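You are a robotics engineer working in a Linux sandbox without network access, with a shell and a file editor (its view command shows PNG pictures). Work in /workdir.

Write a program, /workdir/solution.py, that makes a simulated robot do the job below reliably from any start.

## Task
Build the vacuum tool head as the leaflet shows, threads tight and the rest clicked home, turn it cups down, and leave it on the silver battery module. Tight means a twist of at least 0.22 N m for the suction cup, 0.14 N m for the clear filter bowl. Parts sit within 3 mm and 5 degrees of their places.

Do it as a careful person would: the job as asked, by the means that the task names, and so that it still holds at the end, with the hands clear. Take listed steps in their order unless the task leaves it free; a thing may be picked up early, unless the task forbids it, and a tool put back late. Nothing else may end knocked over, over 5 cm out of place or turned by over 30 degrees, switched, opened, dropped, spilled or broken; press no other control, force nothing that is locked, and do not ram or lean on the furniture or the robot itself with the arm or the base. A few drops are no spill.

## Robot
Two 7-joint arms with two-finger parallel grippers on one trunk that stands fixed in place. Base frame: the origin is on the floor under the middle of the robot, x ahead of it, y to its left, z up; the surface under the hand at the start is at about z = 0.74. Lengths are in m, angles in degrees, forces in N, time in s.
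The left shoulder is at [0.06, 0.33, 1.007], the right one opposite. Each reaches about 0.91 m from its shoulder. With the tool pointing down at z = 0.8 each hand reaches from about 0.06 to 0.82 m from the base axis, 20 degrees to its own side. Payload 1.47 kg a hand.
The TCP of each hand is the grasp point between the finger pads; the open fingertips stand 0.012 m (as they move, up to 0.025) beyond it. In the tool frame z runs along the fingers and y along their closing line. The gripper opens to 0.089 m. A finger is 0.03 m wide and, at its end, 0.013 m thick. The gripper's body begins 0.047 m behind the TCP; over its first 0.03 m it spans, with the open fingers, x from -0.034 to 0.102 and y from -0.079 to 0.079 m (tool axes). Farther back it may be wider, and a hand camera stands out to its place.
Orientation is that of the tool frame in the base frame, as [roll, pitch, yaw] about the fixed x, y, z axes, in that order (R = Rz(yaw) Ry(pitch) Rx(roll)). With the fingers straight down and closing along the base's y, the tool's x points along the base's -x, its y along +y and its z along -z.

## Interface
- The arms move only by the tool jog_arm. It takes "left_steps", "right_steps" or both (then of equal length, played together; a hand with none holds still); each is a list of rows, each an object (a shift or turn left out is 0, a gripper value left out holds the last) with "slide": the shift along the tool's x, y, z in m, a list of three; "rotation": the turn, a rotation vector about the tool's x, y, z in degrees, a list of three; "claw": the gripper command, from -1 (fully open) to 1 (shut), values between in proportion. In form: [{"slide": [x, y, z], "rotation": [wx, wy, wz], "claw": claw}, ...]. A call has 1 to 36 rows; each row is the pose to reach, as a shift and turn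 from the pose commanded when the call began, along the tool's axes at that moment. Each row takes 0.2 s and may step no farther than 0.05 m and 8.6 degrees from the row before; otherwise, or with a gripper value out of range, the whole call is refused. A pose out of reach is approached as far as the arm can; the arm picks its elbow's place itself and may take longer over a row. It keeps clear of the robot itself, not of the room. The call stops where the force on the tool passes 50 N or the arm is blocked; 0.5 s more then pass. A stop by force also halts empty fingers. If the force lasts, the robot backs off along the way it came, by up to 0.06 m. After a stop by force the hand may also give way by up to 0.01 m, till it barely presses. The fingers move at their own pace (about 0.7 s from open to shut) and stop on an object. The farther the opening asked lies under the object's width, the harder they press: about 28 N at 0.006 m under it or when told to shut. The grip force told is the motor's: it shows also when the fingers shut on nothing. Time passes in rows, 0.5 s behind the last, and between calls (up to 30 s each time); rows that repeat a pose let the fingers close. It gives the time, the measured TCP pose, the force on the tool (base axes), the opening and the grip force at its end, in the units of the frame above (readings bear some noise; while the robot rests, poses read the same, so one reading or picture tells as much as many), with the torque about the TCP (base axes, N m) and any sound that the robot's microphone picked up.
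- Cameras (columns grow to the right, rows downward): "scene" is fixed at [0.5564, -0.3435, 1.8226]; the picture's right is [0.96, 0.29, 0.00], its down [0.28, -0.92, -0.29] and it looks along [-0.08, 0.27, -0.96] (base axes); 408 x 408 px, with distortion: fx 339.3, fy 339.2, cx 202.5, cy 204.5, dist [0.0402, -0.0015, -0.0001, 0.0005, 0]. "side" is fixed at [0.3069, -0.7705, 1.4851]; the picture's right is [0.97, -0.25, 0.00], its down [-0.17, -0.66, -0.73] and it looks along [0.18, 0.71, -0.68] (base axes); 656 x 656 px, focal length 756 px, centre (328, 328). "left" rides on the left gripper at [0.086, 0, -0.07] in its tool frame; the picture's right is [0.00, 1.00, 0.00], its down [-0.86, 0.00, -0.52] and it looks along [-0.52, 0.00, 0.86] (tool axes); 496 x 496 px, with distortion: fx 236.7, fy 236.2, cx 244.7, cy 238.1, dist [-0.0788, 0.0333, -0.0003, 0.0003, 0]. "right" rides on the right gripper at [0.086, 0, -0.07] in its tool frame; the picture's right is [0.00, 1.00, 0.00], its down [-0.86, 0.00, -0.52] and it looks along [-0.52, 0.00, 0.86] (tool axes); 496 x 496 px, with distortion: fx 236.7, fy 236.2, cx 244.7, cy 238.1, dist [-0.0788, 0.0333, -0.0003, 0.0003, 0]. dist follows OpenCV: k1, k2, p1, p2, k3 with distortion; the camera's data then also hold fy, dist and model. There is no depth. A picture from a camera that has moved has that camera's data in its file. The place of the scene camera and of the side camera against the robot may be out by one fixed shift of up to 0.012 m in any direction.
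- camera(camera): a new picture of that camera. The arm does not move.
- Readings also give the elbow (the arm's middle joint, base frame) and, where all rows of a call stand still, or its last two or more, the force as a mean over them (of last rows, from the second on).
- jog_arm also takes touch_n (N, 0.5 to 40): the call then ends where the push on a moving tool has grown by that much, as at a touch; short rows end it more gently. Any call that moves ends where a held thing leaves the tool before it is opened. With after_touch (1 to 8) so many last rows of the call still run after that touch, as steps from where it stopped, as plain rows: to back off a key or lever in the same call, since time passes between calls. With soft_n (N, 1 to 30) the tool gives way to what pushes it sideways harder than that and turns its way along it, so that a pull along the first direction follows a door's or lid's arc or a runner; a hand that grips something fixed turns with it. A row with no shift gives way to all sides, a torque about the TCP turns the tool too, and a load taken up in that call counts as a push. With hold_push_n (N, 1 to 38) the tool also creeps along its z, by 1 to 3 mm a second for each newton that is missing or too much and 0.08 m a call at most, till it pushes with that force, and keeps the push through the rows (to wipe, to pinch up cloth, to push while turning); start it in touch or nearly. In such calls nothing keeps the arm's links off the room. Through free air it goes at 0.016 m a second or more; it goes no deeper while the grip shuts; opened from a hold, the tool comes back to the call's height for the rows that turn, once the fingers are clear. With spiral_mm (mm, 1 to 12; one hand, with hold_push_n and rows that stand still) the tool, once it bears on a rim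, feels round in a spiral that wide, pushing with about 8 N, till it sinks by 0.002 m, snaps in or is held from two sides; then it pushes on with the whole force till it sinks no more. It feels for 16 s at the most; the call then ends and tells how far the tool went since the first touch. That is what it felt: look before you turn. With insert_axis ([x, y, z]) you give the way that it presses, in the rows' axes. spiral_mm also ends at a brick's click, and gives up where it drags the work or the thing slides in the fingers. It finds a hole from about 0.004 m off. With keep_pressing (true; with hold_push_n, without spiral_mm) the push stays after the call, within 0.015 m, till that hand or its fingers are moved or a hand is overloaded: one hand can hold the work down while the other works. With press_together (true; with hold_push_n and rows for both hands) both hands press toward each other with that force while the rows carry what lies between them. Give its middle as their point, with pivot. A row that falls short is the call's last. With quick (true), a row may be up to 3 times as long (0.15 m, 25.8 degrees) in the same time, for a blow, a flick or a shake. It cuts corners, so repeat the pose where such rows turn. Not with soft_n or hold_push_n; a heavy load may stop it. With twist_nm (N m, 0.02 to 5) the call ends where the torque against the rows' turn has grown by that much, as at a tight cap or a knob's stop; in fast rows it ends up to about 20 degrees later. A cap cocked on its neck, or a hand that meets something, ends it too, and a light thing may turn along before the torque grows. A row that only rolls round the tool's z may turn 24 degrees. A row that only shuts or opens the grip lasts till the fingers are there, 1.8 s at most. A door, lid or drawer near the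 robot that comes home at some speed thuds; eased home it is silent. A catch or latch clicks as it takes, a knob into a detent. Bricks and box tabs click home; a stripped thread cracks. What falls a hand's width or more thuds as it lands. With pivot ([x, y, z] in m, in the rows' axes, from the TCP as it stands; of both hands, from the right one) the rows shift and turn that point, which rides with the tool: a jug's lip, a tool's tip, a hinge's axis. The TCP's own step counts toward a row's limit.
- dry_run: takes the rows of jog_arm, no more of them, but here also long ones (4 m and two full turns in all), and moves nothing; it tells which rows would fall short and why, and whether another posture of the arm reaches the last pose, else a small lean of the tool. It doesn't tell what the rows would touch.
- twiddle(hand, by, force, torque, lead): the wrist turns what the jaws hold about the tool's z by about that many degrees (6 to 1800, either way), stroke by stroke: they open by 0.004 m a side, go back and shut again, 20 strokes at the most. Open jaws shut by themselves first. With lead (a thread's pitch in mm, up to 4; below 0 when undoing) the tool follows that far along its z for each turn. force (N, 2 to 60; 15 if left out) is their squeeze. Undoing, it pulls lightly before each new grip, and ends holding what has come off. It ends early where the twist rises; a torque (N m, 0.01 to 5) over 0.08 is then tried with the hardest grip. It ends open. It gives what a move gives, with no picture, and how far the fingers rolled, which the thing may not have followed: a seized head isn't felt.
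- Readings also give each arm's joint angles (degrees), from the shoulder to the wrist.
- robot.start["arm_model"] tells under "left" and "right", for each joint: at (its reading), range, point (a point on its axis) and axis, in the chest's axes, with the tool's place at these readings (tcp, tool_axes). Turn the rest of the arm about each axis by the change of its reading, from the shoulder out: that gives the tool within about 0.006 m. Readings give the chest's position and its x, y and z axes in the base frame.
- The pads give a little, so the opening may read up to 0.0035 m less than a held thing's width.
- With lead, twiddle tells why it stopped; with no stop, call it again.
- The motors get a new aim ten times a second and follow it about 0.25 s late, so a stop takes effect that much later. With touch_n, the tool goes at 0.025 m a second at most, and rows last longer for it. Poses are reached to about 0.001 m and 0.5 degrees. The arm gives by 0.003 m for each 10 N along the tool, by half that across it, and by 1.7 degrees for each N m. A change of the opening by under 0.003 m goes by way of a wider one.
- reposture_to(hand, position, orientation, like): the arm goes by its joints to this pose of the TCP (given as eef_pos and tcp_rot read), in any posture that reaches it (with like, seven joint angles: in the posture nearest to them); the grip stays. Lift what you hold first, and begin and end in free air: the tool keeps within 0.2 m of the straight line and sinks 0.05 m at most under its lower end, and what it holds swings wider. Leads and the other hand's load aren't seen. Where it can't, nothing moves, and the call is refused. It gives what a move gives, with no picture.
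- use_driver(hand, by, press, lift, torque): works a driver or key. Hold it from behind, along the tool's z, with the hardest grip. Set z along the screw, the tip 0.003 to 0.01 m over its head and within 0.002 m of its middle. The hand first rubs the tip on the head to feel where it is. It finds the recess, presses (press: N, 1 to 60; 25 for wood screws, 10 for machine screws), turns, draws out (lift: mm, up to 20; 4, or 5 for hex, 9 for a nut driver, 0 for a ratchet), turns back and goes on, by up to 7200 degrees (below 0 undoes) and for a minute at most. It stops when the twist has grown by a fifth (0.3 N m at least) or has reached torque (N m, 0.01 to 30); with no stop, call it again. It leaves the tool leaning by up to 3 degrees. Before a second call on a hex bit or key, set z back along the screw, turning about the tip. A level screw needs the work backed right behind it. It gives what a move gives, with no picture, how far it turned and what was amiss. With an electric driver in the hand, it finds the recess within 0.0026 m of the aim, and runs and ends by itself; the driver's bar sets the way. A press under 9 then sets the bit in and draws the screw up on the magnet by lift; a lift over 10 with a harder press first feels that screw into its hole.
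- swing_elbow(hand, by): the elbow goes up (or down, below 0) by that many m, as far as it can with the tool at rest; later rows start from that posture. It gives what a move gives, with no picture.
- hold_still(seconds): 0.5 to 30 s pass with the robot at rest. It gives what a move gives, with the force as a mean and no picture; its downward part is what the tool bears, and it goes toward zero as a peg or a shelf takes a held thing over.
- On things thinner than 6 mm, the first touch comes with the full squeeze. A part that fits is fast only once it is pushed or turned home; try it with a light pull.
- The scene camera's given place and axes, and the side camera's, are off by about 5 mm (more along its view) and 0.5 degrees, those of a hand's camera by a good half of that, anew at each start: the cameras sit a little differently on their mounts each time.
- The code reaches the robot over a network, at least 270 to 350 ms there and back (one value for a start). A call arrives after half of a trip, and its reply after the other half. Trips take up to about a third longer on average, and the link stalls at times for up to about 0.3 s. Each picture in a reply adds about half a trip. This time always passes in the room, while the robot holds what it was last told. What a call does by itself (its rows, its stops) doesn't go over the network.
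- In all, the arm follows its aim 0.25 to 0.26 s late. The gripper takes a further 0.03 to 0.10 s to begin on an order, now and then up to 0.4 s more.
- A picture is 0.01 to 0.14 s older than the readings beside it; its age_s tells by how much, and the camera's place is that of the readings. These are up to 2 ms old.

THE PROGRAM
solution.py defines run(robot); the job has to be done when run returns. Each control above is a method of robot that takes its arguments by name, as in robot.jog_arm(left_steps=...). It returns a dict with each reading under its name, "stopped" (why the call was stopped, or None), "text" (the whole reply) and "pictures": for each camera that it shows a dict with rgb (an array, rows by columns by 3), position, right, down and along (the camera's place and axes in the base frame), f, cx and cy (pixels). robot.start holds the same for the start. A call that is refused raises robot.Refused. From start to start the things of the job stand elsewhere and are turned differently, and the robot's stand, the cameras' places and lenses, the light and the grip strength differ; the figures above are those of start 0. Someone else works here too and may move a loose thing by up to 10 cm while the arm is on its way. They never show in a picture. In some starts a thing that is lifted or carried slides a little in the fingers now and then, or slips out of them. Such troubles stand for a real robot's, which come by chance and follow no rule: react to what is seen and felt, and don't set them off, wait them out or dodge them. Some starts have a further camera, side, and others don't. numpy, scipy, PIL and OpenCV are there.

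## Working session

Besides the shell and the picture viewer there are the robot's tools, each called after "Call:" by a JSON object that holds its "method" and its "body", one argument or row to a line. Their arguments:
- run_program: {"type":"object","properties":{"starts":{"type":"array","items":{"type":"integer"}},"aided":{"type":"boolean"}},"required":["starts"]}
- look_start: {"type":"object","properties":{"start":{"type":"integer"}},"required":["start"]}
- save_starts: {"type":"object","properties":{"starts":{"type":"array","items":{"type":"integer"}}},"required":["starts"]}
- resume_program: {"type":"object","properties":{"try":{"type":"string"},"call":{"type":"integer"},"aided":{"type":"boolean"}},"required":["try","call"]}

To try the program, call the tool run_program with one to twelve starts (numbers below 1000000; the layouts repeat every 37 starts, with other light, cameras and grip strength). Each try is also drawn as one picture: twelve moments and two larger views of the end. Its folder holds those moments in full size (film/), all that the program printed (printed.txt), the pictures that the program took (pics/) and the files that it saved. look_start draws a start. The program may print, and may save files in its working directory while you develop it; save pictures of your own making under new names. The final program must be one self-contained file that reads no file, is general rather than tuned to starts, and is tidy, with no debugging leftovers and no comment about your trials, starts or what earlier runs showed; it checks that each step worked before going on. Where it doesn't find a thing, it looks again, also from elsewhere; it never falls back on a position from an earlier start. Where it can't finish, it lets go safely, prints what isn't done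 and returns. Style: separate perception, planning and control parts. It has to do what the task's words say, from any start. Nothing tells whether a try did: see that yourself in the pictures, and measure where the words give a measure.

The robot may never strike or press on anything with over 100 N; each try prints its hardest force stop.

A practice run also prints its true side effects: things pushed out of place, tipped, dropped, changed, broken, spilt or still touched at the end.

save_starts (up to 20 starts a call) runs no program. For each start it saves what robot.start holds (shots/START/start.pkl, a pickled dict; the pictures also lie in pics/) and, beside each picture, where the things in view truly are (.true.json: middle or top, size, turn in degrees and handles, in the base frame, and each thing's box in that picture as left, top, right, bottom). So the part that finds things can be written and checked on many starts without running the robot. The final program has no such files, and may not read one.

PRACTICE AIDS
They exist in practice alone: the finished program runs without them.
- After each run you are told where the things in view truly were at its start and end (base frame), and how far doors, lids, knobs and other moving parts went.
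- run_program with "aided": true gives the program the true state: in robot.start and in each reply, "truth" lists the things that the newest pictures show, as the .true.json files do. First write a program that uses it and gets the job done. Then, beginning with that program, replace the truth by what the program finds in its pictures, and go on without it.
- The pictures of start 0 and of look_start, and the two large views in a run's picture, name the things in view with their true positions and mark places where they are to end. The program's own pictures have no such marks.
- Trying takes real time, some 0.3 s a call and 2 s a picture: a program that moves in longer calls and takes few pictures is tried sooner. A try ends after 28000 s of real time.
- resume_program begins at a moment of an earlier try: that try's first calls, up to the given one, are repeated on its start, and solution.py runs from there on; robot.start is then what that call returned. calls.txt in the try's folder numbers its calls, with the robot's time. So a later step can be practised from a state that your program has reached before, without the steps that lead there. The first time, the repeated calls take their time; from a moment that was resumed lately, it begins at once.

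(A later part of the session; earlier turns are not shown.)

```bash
        """Of the footing over the bench, in millimetres."""
        return (self.pose.p[2] - BENCH_Z) / MM

    @property
    def is_kept(self):
        return self.hand.holds(self.width)

    def part_at(self, tool):
        return Part(self.kind, tool @ self.held @ self.stance)

    def tool_at(self, foot, yaw):
        """The tool pose that stands the footing on a point."""
        return Pose(foot, turn("z", yaw)) @ self.held.inverse()

    def check(self):
        if not self.is_kept:
            raise Setback(f"the {self.kind.name} is no longer in the hand")


'''
s=s.replace("LOOSE","0.008")
open(p,'w').write(s)
E
cat > src/d_planning.py <<'E'
# ======================================================================================
# Planning
# ======================================================================================

ARM_LENGTH, WRIST_LENGTH, WRIST_OFFSET = 0.649, 0.247, 0.076
SWINGS = np.arange(-150, 151, 10)   # how far the camera may turn from pointing away from the shoulder
TRAVEL_Z = BENCH_Z + 0.17
HOVER = 0.05
HANDOVER = np.array([0.42, 0.0, BENCH_Z + 0.26])
PICK_PLAY, RELEASE_PLAY = 0.016, 0.012      # how much wider than a part the fingers open
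PAD_INSET = 0.008                           # from the fingertips to where the pads should bear


# -------------------------------------------------------------------- reach and room

def spare_reach(shoulder, pose):
    """How much farther the arm could stretch at this tool pose."""
    axis, outward = pose.R[:, 2], pose.p - shoulder
    wrist = pose.p - WRIST_LENGTH * axis - WRIST_OFFSET * unit(outward - axis * (outward @ axis))
    return ARM_LENGTH - float(np.linalg.norm(wrist - shoulder))


def overhead(pose):
    return pose.shifted(UP * max(TRAVEL_Z - pose.p[2], 0))


def in_reach(shoulder, pose, spare=0.01):
    """Whether the arm reaches the pose and the travelling height over it, without folding up."""
    return (min(spare_reach(shoulder, pose), spare_reach(shoulder, overhead(pose))) > spare
            and apart(pose.p - WRIST_LENGTH * pose.R[:, 2], shoulder) > 0.19)


@lru_cache
def hand_points(opening):
    solids = gripper_solids(opening)
    return np.concatenate([solid.filled(0.007 if index < 4 else 0.016) for index, solid in enumerate(solids)])


def clearance(tool, opening, obstacles):
    """The least distance between the hand at this pose and the obstacles."""
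    points = tool(hand_points(opening))
    least = points[:, 2].min() - BENCH_Z + 0.01
    for body in obstacles:
        near = points[((points > body.corners.min(0) - 0.02) & (points < body.corners.max(0) + 0.02)).all(1)]
        least = min(least, body.distance(near).min() if len(near) else 0.02)
    return least


def yaws_at(hand, point):
    return heading(point - hand.shoulder) + SWINGS


def effort(hand, pose, opening, obstacles, least_room=MM):
    """What a tool pose costs: more if it is turned, tilted or tight, and without end if it will not do."""
    swing = abs(hand.swing_of(pose))
    if swing > SWINGS[-1] + 5 or not in_reach(hand.shoulder, pose):
        return np.inf
    room = clearance(pose, opening, obstacles)
    tilt = np.degrees(np.arccos(np.clip(-pose.R[2, 2], -1, 1)))
    return swing / 400 + tilt / 40 + 1.5 * max(1 - room / 0.012, 0) ** 2 if room > least_room else np.inf


@dataclass
class Approach:
    """A tool pose at which a hand can get at the work."""
    hand: object
    pose: Pose
    cost: float

    def resembles(self, other):
        change = self.pose.change_to(other.pose)
        return self.hand is other.hand and np.linalg.norm(change[:3]) < 0.02 and np.linalg.norm(change[3:]) < 0.6


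def approaches(hand, poses, opening, obstacles, least_room=MM):
    return [Approach(hand, pose, effort(hand, pose, opening, obstacles, least_room)) for pose in poses]


def free_spots(bench, obstacles, near, wanted_room):
    """Places on the bench with room around them, the roomy ones near the given point first."""
    closed = cv2.morphologyEx(bench.astype(np.uint8), cv2.MORPH_CLOSE, np.ones((11, 11)))
    inland = cv2.distanceTransform(closed, cv2.DIST_L2, 3) * Grid.CELL > 0.05
    spots = Grid.points(BENCH_Z)[::5, ::5][(inland & bench)[::5, ::5]]
    room = np.min([body.distance(spots + UP * 0.02) for body in obstacles], axis=0)
    cost = np.linalg.norm(spots - near, axis=1) + 6 * np.maximum(wanted_room - room, 0)
    return [spots[index] for index in np.argsort(cost) if room[index] > 0.035]


# -------------------------------------------------------------------- picking

@dataclass
class Pick(Approach):
    """A grasp of a part that is so wide there. The footing is the plane that it will be put down on."""
    part: Part
    width: float
    footing: Pose


def grasp_pose(kind, foot, yaw, tilt=0.0):
    """The tool pose that holds an upright part, its lowest finger corner staying over the part's foot."""
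    cos, sin = np.cos(np.radians(tilt)), abs(np.sin(np.radians(tilt)))
    height = foot[2] + PAD_INSET * cos + max(kind.grip, 0.004 + FINGER_HALF_WIDTH * sin)
    pads = tool_pose((foot[0], foot[1], height), yaw, tilt)
    return pads.shifted(-pads.R[:, 2] * (fingertip(kind.width) - PAD_INSET))


def upright_picks(part, hand, obstacles, tilts):
    kind, foot = part.kind, part.pose.p
    for tilt, yaw in product(tilts, yaws_at(hand, foot)):
        pose = grasp_pose(kind, foot, yaw, tilt)
        cost = effort(hand, pose, kind.width + PICK_PLAY, obstacles) + np.linalg.norm(hand.pose.p - foot)
        yield Pick(hand, pose, cost, part, kind.width, Pose(foot, turn("z", yaw)))


def fallen_pick(part, hand, obstacles, axes, up, width, aside=0.0):
    """The grasp with these tool axes, for putting the part down with the direction up turned upward."""
    kind, (across, closing, along) = part.kind, axes.T
    waist = part.pose(UP * kind.height * 0.75) if kind is CUP and not part.inverted else part.middle
    tips = waist + along * PAD_INSET + np.cross(closing, UP) * aside
    foot = (part.body.corners @ up).min()
    for direction, floor in ((UP, max(part.ground.level + 0.002, waist[2] - 0.012)), (up, foot + 0.002)):
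        lowest = tips @ direction - FINGER_HALF_WIDTH * abs(across @ direction)
        tips = tips + direction * max(floor - lowest, 0)
    pose = Pose(tips - along * fingertip(width), axes)
    footing = Pose(part.middle + up * (foot - part.middle @ up), np.c_[np.cross(up, closing), -closing, up])
    cost = max(effort(hand, pose.shifted(UP * lift), width + PICK_PLAY, obstacles) for lift in (0, 0.012))
    return Pick(hand, pose, cost + abs(aside) * 40 + apart(hand.shoulder, waist), part, width, footing)


def righting_picks(part, hand, obstacles):
    """Grasps that lean so far over a lying part that the hand can stand it up; one that is
    upside down they turn onto its side."""
    axis = part.pose.R[:, 2]
    for yaw in yaws_at(hand, part.middle)[::3] if part.inverted else [heading(-axis)]:
        up = -turn("z", yaw)[:, 0] if part.inverted else axis
        axes = tool_pose(part.middle, yaw, min(15 + np.degrees(np.arccos(up[2])) / 2, 65)).R
        pick = fallen_pick(part, hand, obstacles, axes, up, part.kind.width)
        if abs(hand.swing_of(pick.pose)) < 70 and pick.cost < 3:
            yield pick


def shifting_picks(part, hand, obstacles):
    """Grasps for moving a fallen part, as it lies, to a better place: across its axis or by its ends."""
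    kind, axis = part.kind, part.pose.R[:, 2]
    grasps = [(yaw, kind.width) for yaw in yaws_at(hand, part.middle)[::2]]
    if not part.inverted:
        grasps = [(heading(axis) + side, kind.width) for side in (0, 180)]
        grasps += [(heading(axis) + side, kind.height) for side in (90, -90) if abs(axis[2]) < 0.3]
    for (yaw, width), tilt, aside in product(grasps, (-20, 0, 20, 40), (-0.009, 0, 0.009)):
        yield fallen_pick(part, hand, obstacles, tool_pose(part.middle, yaw, tilt).R, UP, width, aside)


# -------------------------------------------------------------------- turning

def longest_arc(free):
    """The longest run of SWINGS that are free, as (highest, lowest); tightening goes from the first to the second."""
    best, first = (0, 0), None
    for swing, is_free in zip(SWINGS, free):
        first = (swing if first is None else first) if is_free else None
        if is_free and swing - first > best[0] - best[1]:
            best = (swing, first)
    return best


def turning_poses(hand, part, obstacles):
    """The hand's poses around the part at each of the SWINGS, and which of them are free."""
    poses = [grasp_pose(part.kind, part.pose.p, yaw) for yaw in yaws_at(hand, part.pose.p)]
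    free = [clearance(pose, part.kind.width + RELEASE_PLAY, obstacles) > 0.003 for pose in poses]
    return poses, np.array(free) & in_reach(hand.shoulder, poses[0], 0.002)


@dataclass
class Stroke(Approach):
    """A hand at the start of its arc around a part."""
    arc: tuple


def stroke(hand, part, free):
    """The longest stroke through the free swings; the shorter it is, the more it costs."""
    arc = longest_arc(free)
    pose = grasp_pose(part.kind, part.pose.p, heading(part.pose.p - hand.shoulder) + arc[0])
    return Stroke(hand, pose, -min(arc[0] - arc[1], 170) / 100 if arc[0] - arc[1] >= 40 else np.inf, arc)


def lone_strokes(part, hands, obstacles):
    for hand in hands:
        way = stroke(hand, part, turning_poses(hand, part, obstacles)[1])
        way.cost += 2 * apart(hand.pose.p, part.pose.p)
        yield way


def arms_apart(one, pose, other, other_pose):
    """The least horizontal distance between the lines from two wrists to their shoulders."""
    shares = np.linspace(0, 1, 20)[:, None]
    a, b = (((tool.p - WRIST_LENGTH * tool.R[:, 2]) * (1 - shares) + hand.shoulder * shares)[:, :2]
            for hand, tool in ((one, pose), (other, other_pose)))
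    return np.linalg.norm(a[:, None] - b, axis=2).min()


@dataclass
class Hold(Approach):
    """A hand on a part of the frame, and the stroke that this leaves to the other hand."""
    anchor: Part
    stroke: Stroke


def holds(part, anchors, hands, obstacles):
    """The ways to hold one of the anchors while the other hand turns the part."""
    for turner, holder in (hands, hands[::-1]):
        poses, free = turning_poses(turner, part, obstacles)
        swept = np.concatenate([pose(hand_points(part.kind.width + RELEASE_PLAY)[::3]) for pose in poses])
        for anchor, tilt, swing in product(anchors if free.any() else (), (0, 25, 40, 55), range(-90, 91, 30)):
            opening = anchor.kind.width + PICK_PLAY
            pose = grasp_pose(anchor.kind, anchor.pose.p, heading(anchor.pose.p - holder.shoulder) + swing, tilt)
            between = arms_apart(turner, poses[0], holder, pose)
            room = clearance(pose, opening, obstacles) if between > 0.15 and in_reach(holder.shoulder, pose, 0.015) else 0
            if room > 0.004:
                gaps = Body(gripper_solids(opening), pose).distance(swept).reshape(len(poses), -1).min(1)
                turning = stroke(turner, part, free & (gaps > 0.03))
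                cost = turning.cost - 4 * min(between, 0.25) - 50 * min(room, 0.007) + abs(swing) / 400 + tilt / 200
                yield Hold(holder, pose, cost, anchor, turning)


E
python3 - <<'E'
p='/workdir/src/c_perception.py'; s=open(p).read()
s=s.replace('''    @property
    def ground(self):
        """The level that it rests on, and that level's colours."""
        return PLATE_GROUND if self.lowest > BENCH_Z + 0.018 else BENCH_GROUND


BENCH_GROUND = BENCH_Z, (BENCH,)
PLATE_GROUND = BENCH_Z + PLATE_TOP * MM, (GREY, WHITE, BENCH)
''','''    @property
    def inverted(self):
        return self.pose.R[2, 2] < -0.9

    @property
    def ground(self):
        return ON_PLATE if self.lowest > BENCH_Z + 0.018 else ON_BENCH
''')
s=s.replace('''@dataclass(eq=False)
class Part:''','''@dataclass
class Ground:
    """A level that parts rest on, and its colours."""
    level: float
    colours: tuple = ()


ON_BENCH = Ground(BENCH_Z, (BENCH,))
ON_PLATE = Ground(BENCH_Z + PLATE_TOP * MM, (GREY, WHITE, BENCH))


@dataclass(eq=False)
class Part:''')
s=s.replace('''    def __init__(self, views, blockers, ground=BENCH_GROUND):
        self.views, self.blockers = views, blockers
        self.level, self.ground_colours = ground
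''','''    def __init__(self, views, blockers, ground):
        self.views, self.blockers, self.ground = views, blockers, ground
''').replace('self.ground_colours','self.ground.colours').replace('self.level','self.ground.level')
s=s.replace('(level - 0.015, ())','Ground(level - 0.015)')
s=s.replace('''    @property
    def body(self):
        return Body(self.kind.solids, self.pose)
''','''    @cached_property
    def body(self):
        return Body(self.kind.solids, self.pose)
''')
open(p,'w').write(s)
E
rm src/f_job.py
cat > src/f_scene.py <<'E'
# ======================================================================================
# What is known of the things on the bench
# ======================================================================================

class Scene:
    def __init__(self):
        self.seats = leaflet_seats()
        self.frame = self.module = self.leaflet = self.bench = None
        self.parts = []

    # ---------------------------------------------------------------- the frame and its seats

    def on_seat(self, seat, height=None, frame=None):
        return Part(seat.kind, (frame or self.frame) @ Pose(seat.point(height or seat.height)))

    def assembly_at(self, frame):
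        return [Body(FRAME, frame)] + [self.on_seat(seat, frame=frame).body for seat in self.seats if seat.height]

    @property
    def fixtures(self):
        return self.assembly_at(self.frame) + [Body(MODULE, self.module)]

    def obstacles(self, but=None):
        loose = [part.body for part in self.parts if part is not but]
        return self.fixtures + loose + ([self.leaflet] if self.leaflet else [])

    @property
    def next_seat(self):
        return next((seat for seat in self.seats if not seat.height), None)

    @property
    def cups_down(self):
        return self.frame.R[2, 2] < -0.99

    @property
    def delivered(self):
        """Whether the head stands with all its cups on the module's top."""
        lips = self.module.inverse()(self.frame([(x * MM, y * MM, HEAD_HEIGHT) for x, y in STUDS]))
        return (np.abs(lips - UP * MODULE_HEIGHT) < [*(MODULE[0].high[:2] - 0.015), 0.008]).all()

    def track_frame(self, view, blockers=(), pivot=None):
        """Follows the frame through small moves, or through a turn about a pivot that was screwed on."""
        blockers = [*blockers, *(part.body for part in self.parts), Body(MODULE, self.module)]
        trials = [(self.frame, (6, 4, 2.5, 1.5)), (self.frame, (20, 14, 9, 6, 4, 2.5, 1.5))]
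        if pivot is not None:
            trials += [(self.frame @ Pose(pivot, turn("z", -angle)) @ Pose(-pivot), (10, 7, 4, 2.5, 1.5))
                       for angle in range(4, 25, 4)]
        for guess, reaches in trials:
            fit = fit_model([view], self.assembly_at, guess, PLANAR, reaches, blockers)
            note('frame', self.frame.change_to(fit.pose)[[0, 1, 5]] * [1000, 1000, 57.3], '%.2f' % fit.support, fit.count)  # DEV
            if fit.support > 0.55 and fit.count > 100:
                self.frame = fit.pose
                return
        self.frame = search_frame([view], self.assembly_at) or self.frame
        raise Setback("the frame is not where it was")

    def find_frame(self, views):
        """Finds the frame where it was or elsewhere, and the finished head also cups down."""
        fit = fit_model(views, self.assembly_at, self.frame, PLANAR, (4, 3, 2, 1.5))
        found = fit.pose if fit.support > 0.55 and not self.cups_down else None
        found = found or (None if self.next_seat else search_head(views)) or search_frame(views, self.assembly_at)
        note('find frame %.2f' % fit.support, found and (found.p * 1000, found.yaw, found.R[2, 2]))  # DEV
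        if found is None:
            raise Setback("the frame is not to be seen")
        self.frame = found

    def height_on(self, seat, views, heights):
        """The height of a part that the views show on the seat near one of the heights; None if there is none."""
        others = [Body(FRAME, self.frame)] + [self.on_seat(other).body for other in self.seats
                                              if other.height and other is not seat and other.kind is not FILTER]
        fit = max((fit_model(views, lambda pose: [Body(seat.kind.solids, pose)], self.on_seat(seat, height).pose,
                             SEATED, (4, 2.5, 1.5), others, step=MM) for height in heights), key=lambda fit: fit.support)
        note('sits', seat.kind.name, self.frame.inverse()(fit.pose.p) * 1000 - [*seat.at, 0], heights, '%.2f' % fit.support, fit.count)  # DEV
        return (fit.pose.p[2] - BENCH_Z) / MM if fit.support > 0.6 and fit.count > 40 else None

    def is_seated(self, seat, views):
        height = self.height_on(seat, views, [seat.height])
        return height is not None and abs(height - seat.height) < 3

    def check_next_seat(self, views):
        """Looks whether a part that was let go has come to rest on the seat that it was meant for."""
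        seat = self.next_seat
        height = self.height_on(seat, views, (seat.home, seat.home + seat.thread, seat.mouth - 1))
        if height is not None and height < seat.home + 2 and not seat.thread:
            seat.height = seat.home
        elif height is not None:
            self.parts.append(self.on_seat(seat, height))

    # ---------------------------------------------------------------- loose parts

    def loose(self, kind):
        return [part for part in self.parts if part.kind is kind]

    def missing(self, kind):
        return sum(seat.kind is kind and not seat.height for seat in self.seats) - len(self.loose(kind))

    @property
    def missing_kinds(self):
        return [kind for kind in KINDS if self.missing(kind) > 0]

    def finder(self, views, ground=ON_BENCH, around=None):
        """A finder for parts on the bench or on the frame; around is a part that may be on a seat."""
        if ground is ON_BENCH:
            return PartFinder(views, self.fixtures, ground)
        bodies = [Body([solid], self.frame) for solid in FRAME[2:]] + self.fixtures[1:]
        bodies = [body for body in bodies if around is None or apart(body.corners.mean(0), around.middle) > 0.005]
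        return PartFinder(views, bodies, ground)

    def is_unclaimed(self, place, ground):
        """Whether a part that is not yet known could be at this place on the ground."""
        over_plate = (np.abs(self.frame.inverse()(place)) < FRAME[0].high + 0.005)[:2].all()
        return ((ground is ON_BENCH or over_plate)
                and all(apart(place, part.middle) > part.kind.radius + 0.004 for part in self.parts))

    def search_parts(self, views, ground, leans_of, least):
        """Adds the missing parts that the views show at the leans of their kinds."""
        finder = self.finder(views, ground) if self.missing_kinds else None
        for part in distinct([part for kind in self.missing_kinds for part in finder.find(
                kind, leans_of(kind), lambda place: self.is_unclaimed(place, ground), least)]):
            if self.missing(part.kind) > 0 and not any(overlap(part, other) for other in self.parts):
                self.parts.append(part)
                note('found', part.kind.name, part.middle * 1000, '%.2f' % part.score, part.pose.R[:, 2])  # DEV

    def update_parts(self, views):
        """Forgets the parts whose places are bare and looks for missing ones that stand on the bench."""
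        finder = self.finder(views)
        self.parts = [part for part in self.parts if not finder.is_gone(part)]
        self.search_parts(views, ON_BENCH, lambda kind: [lean for lean in (0, *kind.leans) if not lean % 180], 0.72)

    def search_fallen(self, views, least):
        for ground in (ON_BENCH, ON_PLATE):
            self.search_parts(views, ground, lambda kind: (0, *kind.leans), least)

    def reexamine(self, part, views):
        """Replaces what is known of a part by what close views show, however it leans."""
        self.parts.remove(part)
        kind, readings = part.kind, []
        for ground in (ON_BENCH, ON_PLATE):
            finder = self.finder(views, ground)
            for seen in finder.find(kind, (0, 45, *kind.leans), least=0.3, where=lambda place: (
                    apart(place, part.middle) < 0.05 and self.is_unclaimed(place, ground))):
                readings.append(seen if seen.upright or seen.inverted else finder.refine(seen, TUMBLING))
        if not readings:
            raise Setback(f"the {kind.name} is not where it was")
        self.parts.append(likeliest(readings))
        note('examined', kind.name, self.parts[-1].middle * 1000, self.parts[-1].pose.R[:, 2], [(round(p.score, 2), round(p.evidence)) for p in readings])  # DEV
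        return self.parts[-1]


E
cat > src/g_job.py <<'E'
# ======================================================================================
# The job
# ======================================================================================

TORQUE_MARGIN = 1.6
TRIES = 6
# Places from which the bench is looked over, as (x, y, tilt) for the right and the left hand; the sets take turns.
OUTLOOKS = [([(0.47, -0.33, 25), (0.6, -0.1, 25)], [(0.47, 0.33, 25), (0.66, 0.26, 25), (0.55, 0.07, 25)]),
            ([(0.66, -0.36, 25), (0.7, -0.08, 30), (0.35, -0.1, 0)], [(0.34, 0.2, 0), (0.55, 0.5, 25), (0.7, 0.12, 30)])]


class Job:
    def __init__(self, robot):
        self.link = Link(robot)
        self.right, self.left = self.hands = Hand(self.link, "right"), Hand(self.link, "left")
        self.scene = Scene()
        self.grip = None
        self.outlooks = cycle(OUTLOOKS)
        self.latest, self.failed = None, []     # the approach in use, and those that ended in a setback

    def other(self, hand):
        return self.right if hand is self.left else self.left

    def choose(self, ways):
        """The cheapest way that the arm can go, with the other arm out of it; None if there is none."""
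        ways = [way for way in ways if way.cost < np.inf]
        ways.sort(key=lambda way: way.cost + sum(way.resembles(failed) for failed in self.failed))
        for way in ways[:16]:
            self.other(way.hand).park()
            if way.hand.reaches(way.pose):
                self.latest = way
                return way
            note('unreachable', way.hand.name, way.pose.p * 1000, way.pose.R[:, 2], tool_yaw(way.pose))  # DEV
        return None

    # ---------------------------------------------------------------- looking

    def wide_views(self):
        views = []
        for hand, outlooks in zip(self.hands, next(self.outlooks)):
            self.other(hand).park()
            for x, y, tilt in outlooks:
                place = np.array([x, y, BENCH_Z + 0.31])
                hand.travel(tool_pose(place, heading(place - hand.shoulder), tilt), FULL_OPENING)
                views.append(hand.look())
        return views

    def views_around(self, point, hand=None):
        """Three views of a point from close by."""
        hand = hand or min(self.hands, key=lambda hand: apart(hand.shoulder, point) + 0.2 * apart(hand.pose.p, point))
        self.other(hand).park()
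        outward, views = heading(point - hand.shoulder), []
        for swing, tilt in ((-85, 0), (0, 25), (85, 0)):
            pose = tool_pose((*point[:2], TRAVEL_Z), outward + swing, tilt)
            pose = pose.shifted(-turn("z", outward + swing)[:, 0] * 0.025)
            shifts = sorted(np.arange(-0.4, 0.2, 0.01), key=abs)
            poses = [pose.shifted(turn("z", outward)[:, 0] * shift) for shift in shifts]
            hand.travel(next((pose for pose in poses if in_reach(hand.shoulder, pose, 0.025)), hand.parking), FULL_OPENING)
            views.append(hand.look())
        return views

    def survey(self):
        """Finds everything, and learns from the frame how each hand camera sits."""
        scene = self.scene
        for hand in self.hands:
            hand.reposture(hand.parking)
        wide = self.wide_views()
        frame, module = search_frame(wide, scene.assembly_at), search_module(wide)
        if frame is None or module is None:
            raise Setback(f"the {'module' if frame else 'frame'} is not to be seen")
        for hand in self.hands[::-1]:
            hand.mount.pose = Pose()
            far = min((view for view in wide if view.mount is hand.mount), key=lambda view: apart(view.pose.p, frame.p))
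            fit = calibrate(self.views_around(frame.p, hand) + [far], scene.assembly_at, frame)
            note('calibrated', hand.name, hand.mount.pose.p * 1000, fit.pose.p * 1000, fit.pose.yaw, fit.support)  # DEV
            if fit.support < 0.65:
                raise Setback("the frame is not where it was")
            frame = fit.pose
        scene.frame, scene.module = frame, search_module(wide) or module
        scene.bench = bare_bench(wide)
        scene.leaflet = search_leaflet(wide, scene.bench, scene.fixtures)
        scene.update_parts(wide)
        scene.search_fallen(wide, 0.55)

    def look_again(self):
        """Finds the frame and all loose parts anew, wherever and however they have come to rest."""
        scene = self.scene
        wide = self.wide_views()
        scene.find_frame(wide)
        scene.parts = []
        scene.update_parts(wide)
        scene.search_fallen(wide, 0.65)
        if scene.missing_kinds:
            close = self.views_around(scene.frame.p)
            if scene.next_seat.kind in scene.missing_kinds:
                scene.check_next_seat(close)
            scene.search_fallen(close, 0.5)
            scene.search_fallen(wide, 0.45)

    # ---------------------------------------------------------------- moving loose parts

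    def take(self, pick):
        """Looks at the part once more from just above, and picks it up."""
        scene, hand, part, opening = self.scene, pick.hand, pick.part, pick.width + PICK_PLAY
        note('TAKE', part.kind.name, hand.name, part.pose.p * 1000, 'yaw %.0f z %s cost %.2f' % (tool_yaw(pick.pose), pick.pose.R[:, 2], pick.cost))  # DEV
        hand.travel(pick.pose.shifted(UP * HOVER), opening)
        view = hand.look()
        seen = scene.finder([view], part.ground, part).pinpoint(part)
        note('seen', (seen.pose.p - part.pose.p)[:2] * 1000, '%.2f' % seen.score)  # DEV
        scene.update_parts([view])
        if seen.score < 0.3 or part not in scene.parts:
            raise Setback(f"the {part.kind.name} is not where it was")
        moved = seen.pose @ part.pose.inverse()
        if clearance(moved @ pick.pose, opening, scene.obstacles(but=part)) < 0:
            raise Setback(f"something is in the way of the {part.kind.name}")
        hand.descend(moved @ pick.pose, 0.04)
        hand.grasp(pick.width)
        held = hand.pose.inverse() @ moved @ pick.footing
        held.p[1] = 0
        scene.parts.remove(part)
        self.grip = Grip(hand, part.kind, pick.width, held, pick.footing.inverse() @ part.pose)
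        hand.rise()

    def release(self):
        hand, width, self.grip = self.grip.hand, self.grip.width, None
        hand.set_opening(width + RELEASE_PLAY)
        hand.rise()

    def set_down(self, near, takers):
        """Puts the held part on a free spot from which one of the takers can go on with it."""
        scene, grip = self.scene, self.grip
        hand, obstacles = grip.hand, scene.obstacles()

        def suits(part):
            if part.upright:
                return any(in_reach(taker.shoulder, grasp_pose(part.kind, part.pose.p, 0), 0.03) for taker in takers)
            return any(pick.cost < 2.3 for taker in takers for pick in righting_picks(part, taker, obstacles))

        for spot in free_spots(scene.bench, obstacles, near, 0.07 if grip.stance.R[2, 2] > 0.95 else 0.12):
            poses = [grip.tool_at(spot, yaw) for yaw in yaws_at(hand, spot)[::3]]
            poses = [pose for pose in poses if in_reach(hand.shoulder, pose) and suits(grip.part_at(pose))]
            way = self.choose(approaches(hand, poses, grip.width + RELEASE_PLAY, obstacles, 0.007))
            if way:
                note('SET DOWN', spot * 1000, 'yaw %.0f z %s cost %.2f' % (tool_yaw(way.pose), way.pose.R[:, 2], way.cost))  # DEV
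                hand.travel(way.pose.shifted(UP * HOVER))
                grip.check()
                hand.feel_to(way.pose.shifted(-UP * 0.005), force=3)
                grip.check()
                note('down at %.1f' % grip.height)  # DEV
                if grip.height < 15:
                    scene.parts.append(grip.part_at(hand.pose.shifted(-UP * grip.height * MM)))
                    self.release()
                    return scene.parts[-1]
        raise Setback(f"there is no room to put the {grip.kind.name} down")

    def stand_up(self, part):
        """Gets a fallen part upright, if need be by way of a roomier place or of its side."""
        scene = self.scene
        for _ in range(TRIES):
            part = scene.reexamine(part, self.views_around(part.middle))
            if part.upright:
                return
            obstacles = scene.obstacles(but=part)
            pick = (self.choose(pick for hand in self.hands for pick in righting_picks(part, hand, obstacles))
                    or self.choose(pick for hand in self.hands for pick in shifting_picks(part, hand, obstacles)))
            if pick is None:
                raise Setback(f"the fingers cannot get at the fallen {part.kind.name}")
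            self.take(pick)
            part = self.set_down(part.middle, self.hands)
        raise Setback(f"the {part.kind.name} does not stay upright")

    def choose_pick(self, parts, hands, tilts):
        return self.choose(pick for part, hand in product(parts, hands)
                           for pick in upright_picks(part, hand, self.scene.obstacles(but=part), tilts))

    def fetch(self, seat):
        """Gets a part for the seat into a hand that reaches the seat, held from straight above."""
        scene, kind = self.scene, seat.kind
        if not scene.loose(kind):
            raise Setback(f"no {kind.name} is to be seen")
        over_seat = grasp_pose(kind, scene.frame(seat.point(seat.mouth)), 0)
        takers = [hand for hand in self.hands if in_reach(hand.shoulder, over_seat, 0.015)]
        takers = takers or [max(self.hands, key=lambda hand: spare_reach(hand.shoulder, over_seat))]
        parts = [part for part in scene.loose(kind) if part.ground is ON_PLATE] or scene.loose(kind)
        pick = self.choose_pick(parts, takers, [0])
        if pick is None:
            relay = self.choose_pick(parts, self.hands, [0, 15, 25, 35, 45])
            if relay is not None:
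                self.take(relay)
                pick = self.choose_pick([self.set_down((relay.part.pose.p + scene.frame.p) / 2, takers)], takers, [0])
        if pick is None:
            raise Setback(f"the {kind.name} cannot be reached")
        self.take(pick)

    # ---------------------------------------------------------------- fitting parts

    def refit_grip(self, view):
        """Measures how the part sits in the fingers now."""
        grip = self.grip
        grip.check()
        fit = fit_in_hand(view, grip.kind, grip.held)
        change = grip.held.change_to(fit.pose)
        note('in hand', change[:3] * 1000, 'tilt %.1f' % np.degrees(change[4]), '%.2f' % fit.support, fit.count)  # DEV
        if fit.support < 0.4:
            raise Setback(f"the {grip.kind.name} sits askew in the fingers")
        if np.linalg.norm(change[:3]) > 1.5 * MM:
            grip.held = Pose(fit.pose.p, grip.held.R)

    def tool_over(self, seat, height, yaw):
        return self.grip.tool_at(self.scene.frame(seat.point(height)), yaw)

    def lower_into(self, seat, yaw):
        """Lines the held part up with its seat and feels its way down till it rests there."""
        grip, hand, rest = self.grip, self.grip.hand, seat.home + seat.thread

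        def is_down(tolerance):
            grip.check()
            return grip.height < rest + tolerance or "snap" in self.link.sounds

        for _ in range(3):
            hand.travel(self.tool_over(seat, max(seat.mouth + 18, 62), yaw))
            view = hand.look()
            self.refit_grip(view)
            self.scene.track_frame(view, [grip.part_at(hand.pose).body])
            self.hook(seat, 'hover')  # DEV
            hand.settle(self.tool_over(seat, seat.mouth + 4, yaw))
            self.hook(seat, 'mouth')  # DEV
            self.link.sounds, before = "", np.inf
            while not is_down(1.5) and grip.height < before - 1:
                before = grip.height
                hand.feel_to(self.tool_over(seat, rest - 4, yaw), force=3, step=0.002)
            note('rests at %.1f of %.1f' % (grip.height, rest), self.link.sounds)  # DEV
            tolerance = min(4, 0.6 * (seat.mouth - rest))
            if not is_down(tolerance):
                hand.play([Pose()] * 3, hold_push_n=6, spiral_mm=3)
                note('spiral to %.1f' % grip.height, hand.read('wrist_force'), self.link.sounds)  # DEV
            if is_down(tolerance):
                return
        raise Setback(f"the {seat.kind.name} does not go in")

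    def hook(self, *what): pass  # DEV
    def is_fast(self, hand):
        """Tries what the hand holds with a light pull."""
        slack = hand.aim.shifted(UP * hand.push() / 2 * MM)
        for lift in (1.6, 3.5):
            hand.move(slack.shifted(UP * lift * MM))
            pull = -hand.push()
            note('pull %.1f at %.1f' % (pull, lift))  # DEV
            if pull > 1.4:
                break
        hand.move(slack)
        return pull > 1.4

    def click_home(self):
        hand = self.grip.hand
        for _ in range(3):
            if "snap" in self.link.sounds:
                return
            hand.feel_to(hand.aim.shifted(-UP * 0.006), force=7, step=0.001)
            note('pressed to %.1f' % self.grip.height, self.link.sounds)  # DEV
        if "snap" not in self.link.sounds and not self.is_fast(hand):
            raise Setback(f"the {self.grip.kind.name} does not click home")

    def push_on(self, seat):
        """Puts the held part on its seat, where it rests or clicks home; gives the height of its foot."""
        hand = self.grip.hand
        poses = [self.tool_over(seat, seat.home, yaw) for yaw in yaws_at(hand, self.scene.on_seat(seat, seat.home).pose.p)]
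        way = self.choose(approaches(hand, poses, seat.kind.width + RELEASE_PLAY, self.scene.obstacles()))
        if way is None:
            raise Setback(f"there is no way to the seat of the {seat.kind.name}")
        self.lower_into(seat, tool_yaw(way.pose))
        if seat.kind.clicks:
            self.click_home()
        return seat.home

    def start_thread(self, seat):
        """Turns the held part onto its thread till a pull shows that it has caught; gives the height of its foot."""
        hand, kind, rest = self.grip.hand, seat.kind, seat.home + seat.thread
        way = self.choose(lone_strokes(self.scene.on_seat(seat, rest), [hand], self.scene.obstacles()))
        if way is None:
            raise Setback(f"there is no room to turn the {kind.name}")
        self.lower_into(seat, tool_yaw(way.pose))
        arc = way.arc[0] - way.arc[1]
        strokes = max(1, arc // 120)
        angle = min(150, arc / strokes)
        for count in range(1, strokes + 1):
            hand.roll(angle, 12, kind.pitch, hold_push_n=3)
            note('arc', way.arc, 'stroke', angle, 'height %.1f' % self.grip.height)  # DEV
            self.grip.check()
            if self.is_fast(hand):
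                return rest - kind.pitch / MM * count * angle / 360
        raise Setback(f"the thread of the {kind.name} has not caught")

    def confirm(self, seat, hand):
        """Looks whether the seat's part is where it should be, and again from other sides if it does not seem so."""
        scene, view = self.scene, hand.look()
        scene.track_frame(view, [self.other(hand).body], pivot=seat.point(0))
        return scene.is_seated(seat, [view]) or scene.is_seated(seat, self.views_around(scene.frame.p))

    def fit_part(self, seat):
        """Gets a part onto the seat: resting, clicked home, or with its thread started."""
        if seat.height:
            return
        for part in [part for part in self.scene.parts if not part.upright]:
            self.stand_up(part)
        self.fetch(seat)
        hand = self.grip.hand
        seat.height = self.start_thread(seat) if seat.thread else self.push_on(seat)
        self.release()
        if not self.confirm(seat, hand):
            seat.height = None
            raise Setback(f"the {seat.kind.name} does not sit in its place")

    # ---------------------------------------------------------------- tightening

    def close_on(self, hand, grasp, opening):
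        """Brings the open fingers around something on the frame, looking at the frame on the way."""
        scene = self.scene
        on_frame = scene.frame.inverse()(grasp.p)
        hand.travel(grasp.shifted(UP * max(HOVER, BENCH_Z + 0.135 - grasp.p[2])), opening)
        scene.track_frame(hand.look(), [self.other(hand).body])
        hand.descend(Pose(scene.frame(on_frame), grasp.R), max(0.035, BENCH_Z + 0.13 - grasp.p[2]))

    def screw_down(self, seat, way, **pressing):
        """Runs the part down stroke by stroke, then turns it slowly till the wrist feels its torque."""
        hand, kind, arc = way.hand, seat.kind, way.arc[0] - way.arc[1]
        start, first_height, lead = hand.aim, seat.height, kind.pitch / MM / 360
        snug, slips = False, 0
        for _ in range(45):
            hand.grasp(kind.width)
            to_go = (seat.height - seat.home) / lead
            if snug and slips > 1:
                stopped = hand.wrench(kind.torque * (1 + TORQUE_MARGIN) / 2, kind.pitch)
            elif snug:
                stopped = hand.roll(min(arc, 45), 1.5, kind.pitch, twist_nm=kind.torque * TORQUE_MARGIN, **pressing)
            else:
                stopped = hand.roll(arc, 22 if to_go > arc + 450 else 5, kind.pitch, twist_nm=0.1, **pressing)
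            turned = wrap(tool_yaw(start) - tool_yaw(hand.pose) - 150) + 150
            note('stroke %.0f to go %.0f snug %s stopped %s' % (turned, to_go, snug, bool(stopped)), hand.read('wrist_force'), hand.read('wrist_torque'), 'z %.1f' % (hand.pose.p[2] * 1000), self.link.sounds.strip())  # DEV
            seat.height = max(seat.home, seat.height - turned * lead)
            hand.set_opening(kind.width + RELEASE_PLAY)
            if stopped and "torque" not in stopped:
                raise Setback(f"the hand was stopped while it turned the {kind.name}")
            if stopped and snug:
                if to_go > 270:
                    raise Setback(f"the {kind.name} jams on its thread")
                seat.height = seat.home
                return
            slips += snug and to_go < 270
            snug = bool(stopped)
            hand.wind_back(start.shifted(UP * (seat.height - first_height) * MM), turned)
        raise Setback(f"the {kind.name} does not get tight")

    def tighten_alone(self, seat):
        """Tightens a part near the frame's middle; the hand's own push keeps the frame from turning."""
        way = self.choose(lone_strokes(self.scene.on_seat(seat), self.hands, self.scene.obstacles()))
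        if way is None:
            raise Setback(f"there is no room to turn the {seat.kind.name}")
        note('TIGHTEN', seat.kind.name, way.hand.name, way.arc)  # DEV
        self.close_on(way.hand, way.pose, seat.kind.width + RELEASE_PLAY)
        self.screw_down(seat, way, hold_push_n=9)
        way.hand.rise()
        return way.hand

    def tighten_held(self, seat):
        """Tightens a part while the other hand holds the frame by a cup at its far end."""
        scene = self.scene
        anchors = [scene.on_seat(other) for other in scene.seats if other.kind is CUP and other.at[0] != seat.at[0]]
        hold = self.choose(holds(scene.on_seat(seat), anchors, self.hands, scene.obstacles()))
        if hold is None:
            raise Setback(f"the hands cannot both get at the frame to tighten the {seat.kind.name}")
        holder, turner, planned = hold.hand, hold.stroke.hand, scene.frame
        note('TIGHTEN', seat.kind.name, seat.at, turner.name, hold.stroke.arc, hold.anchor.pose.p * 1000, tool_yaw(hold.pose), hold.pose.R[:, 2], hold.cost)  # DEV
        self.close_on(holder, hold.pose, CUP.width + PICK_PLAY)
        holder.grasp(CUP.width)
        grasp = Pose((scene.frame @ planned.inverse())(hold.stroke.pose.p), hold.stroke.pose.R)
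        self.close_on(turner, grasp, seat.kind.width + RELEASE_PLAY)
        self.screw_down(seat, hold.stroke)
        holder.set_opening(CUP.width + PICK_PLAY)
        turner.rise()
        holder.rise()
        return turner

    def tighten(self, seat):
        hand = self.tighten_held(seat) if seat.kind is CUP else self.tighten_alone(seat)
        if not self.confirm(seat, hand):
            raise Setback(f"the {seat.kind.name} is not fully down")
        seat.tight = True

    # ---------------------------------------------------------------- turning the head over

    def lift_by_bowl(self):
        """Takes the head by its bowl, closing along the frame so that its weight cannot swing it."""
        scene, hand = self.scene, self.left
        bowl = next(scene.on_seat(seat) for seat in scene.seats if seat.kind is BOWL)
        self.right.park()
        self.close_on(hand, grasp_pose(BOWL, bowl.pose.p, wrap(2 * scene.frame.yaw + 180) / 2), BOWL.width + 0.008)
        hand.grasp(BOWL.width)
        self.grip = Grip(hand, HEAD_BY_BOWL, BOWL.width, hand.pose.inverse() @ scene.frame)
        hand.carry(hand.aim.shifted(UP * 0.12))

    def close_on_flange(self, hand, frame, yaw):
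        """Looks at the head's top side, feels for the hoses beside the flange, and shuts the fingers there."""
        def facing(depth):
            return frame @ Pose(UP * depth, turn("z", yaw))

        fit = fit_head([hand.look()], frame)
        note('head', frame.change_to(fit.pose) * [1000, 1000, 1000, 57.3, 57.3, 57.3], '%.2f' % fit.support, fit.count)  # DEV
        if fit.support < 0.45:
            raise Setback("the head's flange is not where it should be")
        frame = fit.pose
        hand.carry(facing(-0.05))
        touched = hand.feel_to(facing(0), force=3, step=0.002)
        note('touched', touched, (frame.inverse() @ hand.pose).p * 1000)  # DEV
        if frame.inverse()(hand.pose.p)[2] < -0.016:
            raise Setback("the fingers met something at the flange")
        hand.move(hand.aim @ Pose(-UP * 0.005))
        hand.grasp(FLANGE.width)
        self.grip = Grip(hand, FLANGE, FLANGE.width, hand.pose.inverse() @ frame)

    def hand_over(self):
        """Turns the head on its side in front of the robot, where the right hand takes it by its flange."""
        giver, taker, grip = self.left, self.right, self.grip
        upright = tool_pose(HANDOVER, 0)
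        sideways = Pose(HANDOVER, turn("x", -90) @ upright.R)
        if giver.pose.R[2, 2] < -0.9:
            giver.carry(upright.shifted(-upright.R @ grip.held.p * [1, 1, 0]))
        giver.carry(sideways.shifted(-sideways.R @ grip.held.p))
        grip.check()
        facing = Pose(grip.pose.p, turn("x", 90) @ upright.R)
        taker.carry(facing @ Pose(-UP * 0.12), FLANGE.width + 0.022)
        self.hook(None, 'sideways')  # DEV
        grip.check()
        self.close_on_flange(taker, grip.pose, 180 * round((grip.pose.inverse() @ facing).yaw / 180 - 0.5) + 90)
        giver.withdraw()
        giver.park()
        taker.carry(upright)

    def lift_by_flange(self):
        """Takes the head where it stands cups down."""
        scene = self.scene
        poses = [scene.frame @ Pose(-UP * 0.12, turn("z", yaw)) for yaw in (90, -90)]
        way = self.choose(way for hand in self.hands for way in approaches(hand, poses, FULL_OPENING, scene.obstacles()))
        if way is None:
            raise Setback("the head cannot be reached")
        way.hand.travel(way.pose, FLANGE.width + 0.022)
        self.close_on_flange(way.hand, scene.frame, (scene.frame.inverse() @ way.pose).yaw)
        way.hand.carry(Pose((*way.hand.aim.p[:2], HANDOVER[2]), way.hand.aim.R))

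    def stand_head(self, frame):
        """Carries the head to over a pose of its frame, lowers it till it touches, and lets go."""
        grip, hand = self.grip, self.grip.hand
        resting = frame @ grip.held.inverse()
        hand.carry(Pose((*resting.p[:2], max(resting.p[2] + 0.05, hand.aim.p[2])), resting.R))
        grip.check()
        touched = hand.feel_to(resting.shifted(-UP * 0.02), force=5, step=0.002)
        grip.check()
        note('stood', touched, (hand.pose.p - resting.p) * 1000)  # DEV
        if not touched or hand.pose.p[2] > resting.p[2] + 0.02:
            raise Setback("the head has not come to stand")
        self.scene.frame, self.grip = frame, None
        hand.set_opening(grip.width + 0.008)
        hand.carry(hand.aim.shifted(UP * 0.1))

    def cups_down_at(self, foot):
        """The pose of the frame when the held head stands on a point, lined up with the module."""
        yaw = self.grip.pose.yaw + wrap(2 * (self.scene.module.yaw - self.grip.pose.yaw)) / 2
        return Pose(foot + UP * HEAD_HEIGHT, turn("z", yaw)) @ TURNED_OVER

    def deliver(self):
        """Turns the head cups down and stands it on the module, going on from wherever it is."""
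        scene = self.scene
        while self.grip or not scene.delivered:
            if not self.grip:
                self.lift_by_flange() if scene.cups_down else self.lift_by_bowl()
                self.hook(None, 'lifted')  # DEV
            if self.grip.kind is HEAD_BY_BOWL:
                self.hand_over()
            hand, place = self.grip.hand, scene.module(UP * MODULE_HEIGHT)
            self.hook(None, 'turned')  # DEV
            self.stand_head(self.cups_down_at(place if hand is self.right else HANDOVER * [1, 1, 0] + UP * BENCH_Z))
            fit = fit_head([hand.look()], scene.frame)
            note('stands', scene.frame.change_to(fit.pose) * [1000, 1000, 1000, 57.3, 57.3, 57.3], '%.2f' % fit.support, fit.count)  # DEV
            if fit.support < 0.5:
                raise Setback("the head does not stand where it was put")
            scene.frame = fit.pose

    # ---------------------------------------------------------------- the sequence

    def clear_hands(self):
        """Gets the empty hands clear, and puts down a loose part that is still held."""
        if self.grip and not self.grip.is_kept:
            self.grip = None
        for hand in self.hands:
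            if not (self.grip and self.grip.hand is hand):
                hand.withdraw()
        if self.grip and self.grip.kind in KINDS:
            self.grip.hand.rise()
            self.set_down(self.scene.frame.p, [self.grip.hand])

    def attempt(self, step, *arguments):
        """Does a step; after a setback, clears the hands, looks again and repeats it."""
        self.failed, reason = [], None
        for _ in range(TRIES):
            try:
                if reason:
                    print(f"Trying again, as {reason}.")
                    self.clear_hands()
                    if self.scene.frame and not self.grip:
                        self.look_again()
                for hand in self.hands:
                    if hand.is_wound and not self.grip:
                        hand.park()
                return step(*arguments)
            except Setback as setback:
                reason = setback
                self.failed += [self.latest] if self.latest else []
                note('SETBACK', setback); tr(self.link.robot, '', fallen=True)  # DEV
        raise Trouble(reason)

    def build(self):
        seats = self.scene.seats
        for kind in dict.fromkeys(seat.kind for seat in seats):
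            for step in (self.fit_part, self.tighten) if kind.torque else (self.fit_part,):
                for seat in seats:
                    if seat.kind is kind:
                        self.attempt(step, seat)

    def do(self):
        self.attempt(self.survey)
        self.build()
        self.attempt(self.deliver)

    def leave(self):
        """Puts down whatever is held and takes the hands away."""
        self.clear_hands()
        if self.grip:
            on_module = self.scene.module(UP * MODULE_HEIGHT)
            self.stand_head(self.scene.frame if self.grip.kind is HEAD_BY_BOWL else self.cups_down_at(on_module))
        for hand in self.hands:
            hand.park()

    def undone(self):
        seats = self.scene.seats
        left = [f"fit a {seat.kind.name}" for seat in seats if not seat.height]
        left += [f"tighten a {seat.kind.name}" for seat in seats if seat.thread and not seat.tight]
        return left + ["stand the head on the module"] * (bool(left) or not self.scene.delivered)


def run(robot):
    job = Job(robot)
    for stage in (job.do, job.leave):
        try:
            stage()
        except (Setback, Trouble) as reason:
            print(f"Giving up, as {reason}.")
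    print("Not done: " + "; ".join(job.undone()) + "." if job.undone() else "The head is built and stands on the module.")
E
python3 - <<'E'
p='/workdir/src/b_models.py'; s=open(p).read()
s=s.replace('''FLANGE = Kind("tool head"''','''HEAD_BY_BOWL = Kind("tool head", BLUE, BOWL.solids, BOWL.height, BOWL.width, BOWL.grip)
FLANGE = Kind("tool head"''')
open(p,'w').write(s)
p='/workdir/src/e_control.py'; s=open(p).read()
s=s.replace('''    def wind_back(''','''    def wrench(self, torque, pitch):
        """Twists what the fingers hold with their hardest grip; tells why it was stopped, if it was."""
        stopped = self.link.call("twiddle", hand=self.name, by=30, force=60, torque=torque, lead=pitch / MM)["stopped"]
        self.aim = self.pose
        return stopped

    def wind_back(''')
open(p,'w').write(s)
p='/workdir/devtail.py'; s=open(p).read()
s=s.replace("def tr(robot,*names,near=None):","def tr(robot,*names,near=None,fallen=False):").replace("        if any(n in t['name']","        if fallen and not (t.get('tilt') or 'frame' in t['name']): continue\n        if any(n in t['name']")
s=s.replace("    r=robot.log[-1][2]; out=[]","    r=next((x[2] for x in robot.log[::-1] if 'truth' in x[2]),{}); out=[]")
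s=s.replace("            if h + '_eef_pos' in r:","            if name == 'dry_run':\n                if 'short' in r['text']: s.note('dry', r['text'][:200])\n                return r\n            if h + '_eef_pos' in r:")
s=s.replace("'_run_module_as_main', '_main')","'_run_module_as_main', '_main', 'attempt', 'do', 'build')")
open(p,'w').write(s)
p='/workdir/t_fall.py'; s=open(p).read()
s=s.replace("sc.update_parts(V,fallen or 'f' in sys.argv);","sc.update_parts(V); sc.search_fallen(V,0.55);")
open(p,'w').write(s)
p='/workdir/ds.py'; s=open(p).read()
s=s.replace('''        j=Job(Replay(d)); j.survey()
''','''        import importlib
        j=(importlib.import_module('core3') if int(d[5:8])<=21 else core).Job(Replay(d)); j.survey()
''')
open(p,'w').write(s)
E
cp core.py core3.py; ./build.sh; python3 -m pyflakes core.py 2>&1 | head; export OMP_NUM_THREADS=1 OPENBLAS_NUM_THREADS=1; time timeout 560 python3 t_fall.py 20,21 2>&1 | cut -c1-150
```

```text
python3.13: No module named pyflakes
== 20/0 20s
== 20/10 22s
== 20/13 22s
== 20/17 23s
== 20/2 21s
== 20/20 20s
== 20/29 21s
== 20/33 15s
== 20/6 16s
  red spacer tilt 0 lean 0 head 0 err [-2.1   1.35  0.01] score 0.63 ev 44
== 20/9 16s
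== 21/1 17s
== 21/12 22s
== 21/13 17s
== 21/17 17s
== 21/3 16s
== 21/33 12s
== 21/4 18s
  red spacer tilt 0 lean 0 head 0 err [-1.03  0.7   0.01] score 0.57 ev 139
== 21/7 16s
== 21/8 15s
real	4m26.219s
user	7m21.705s
sys	0m18.815s
```

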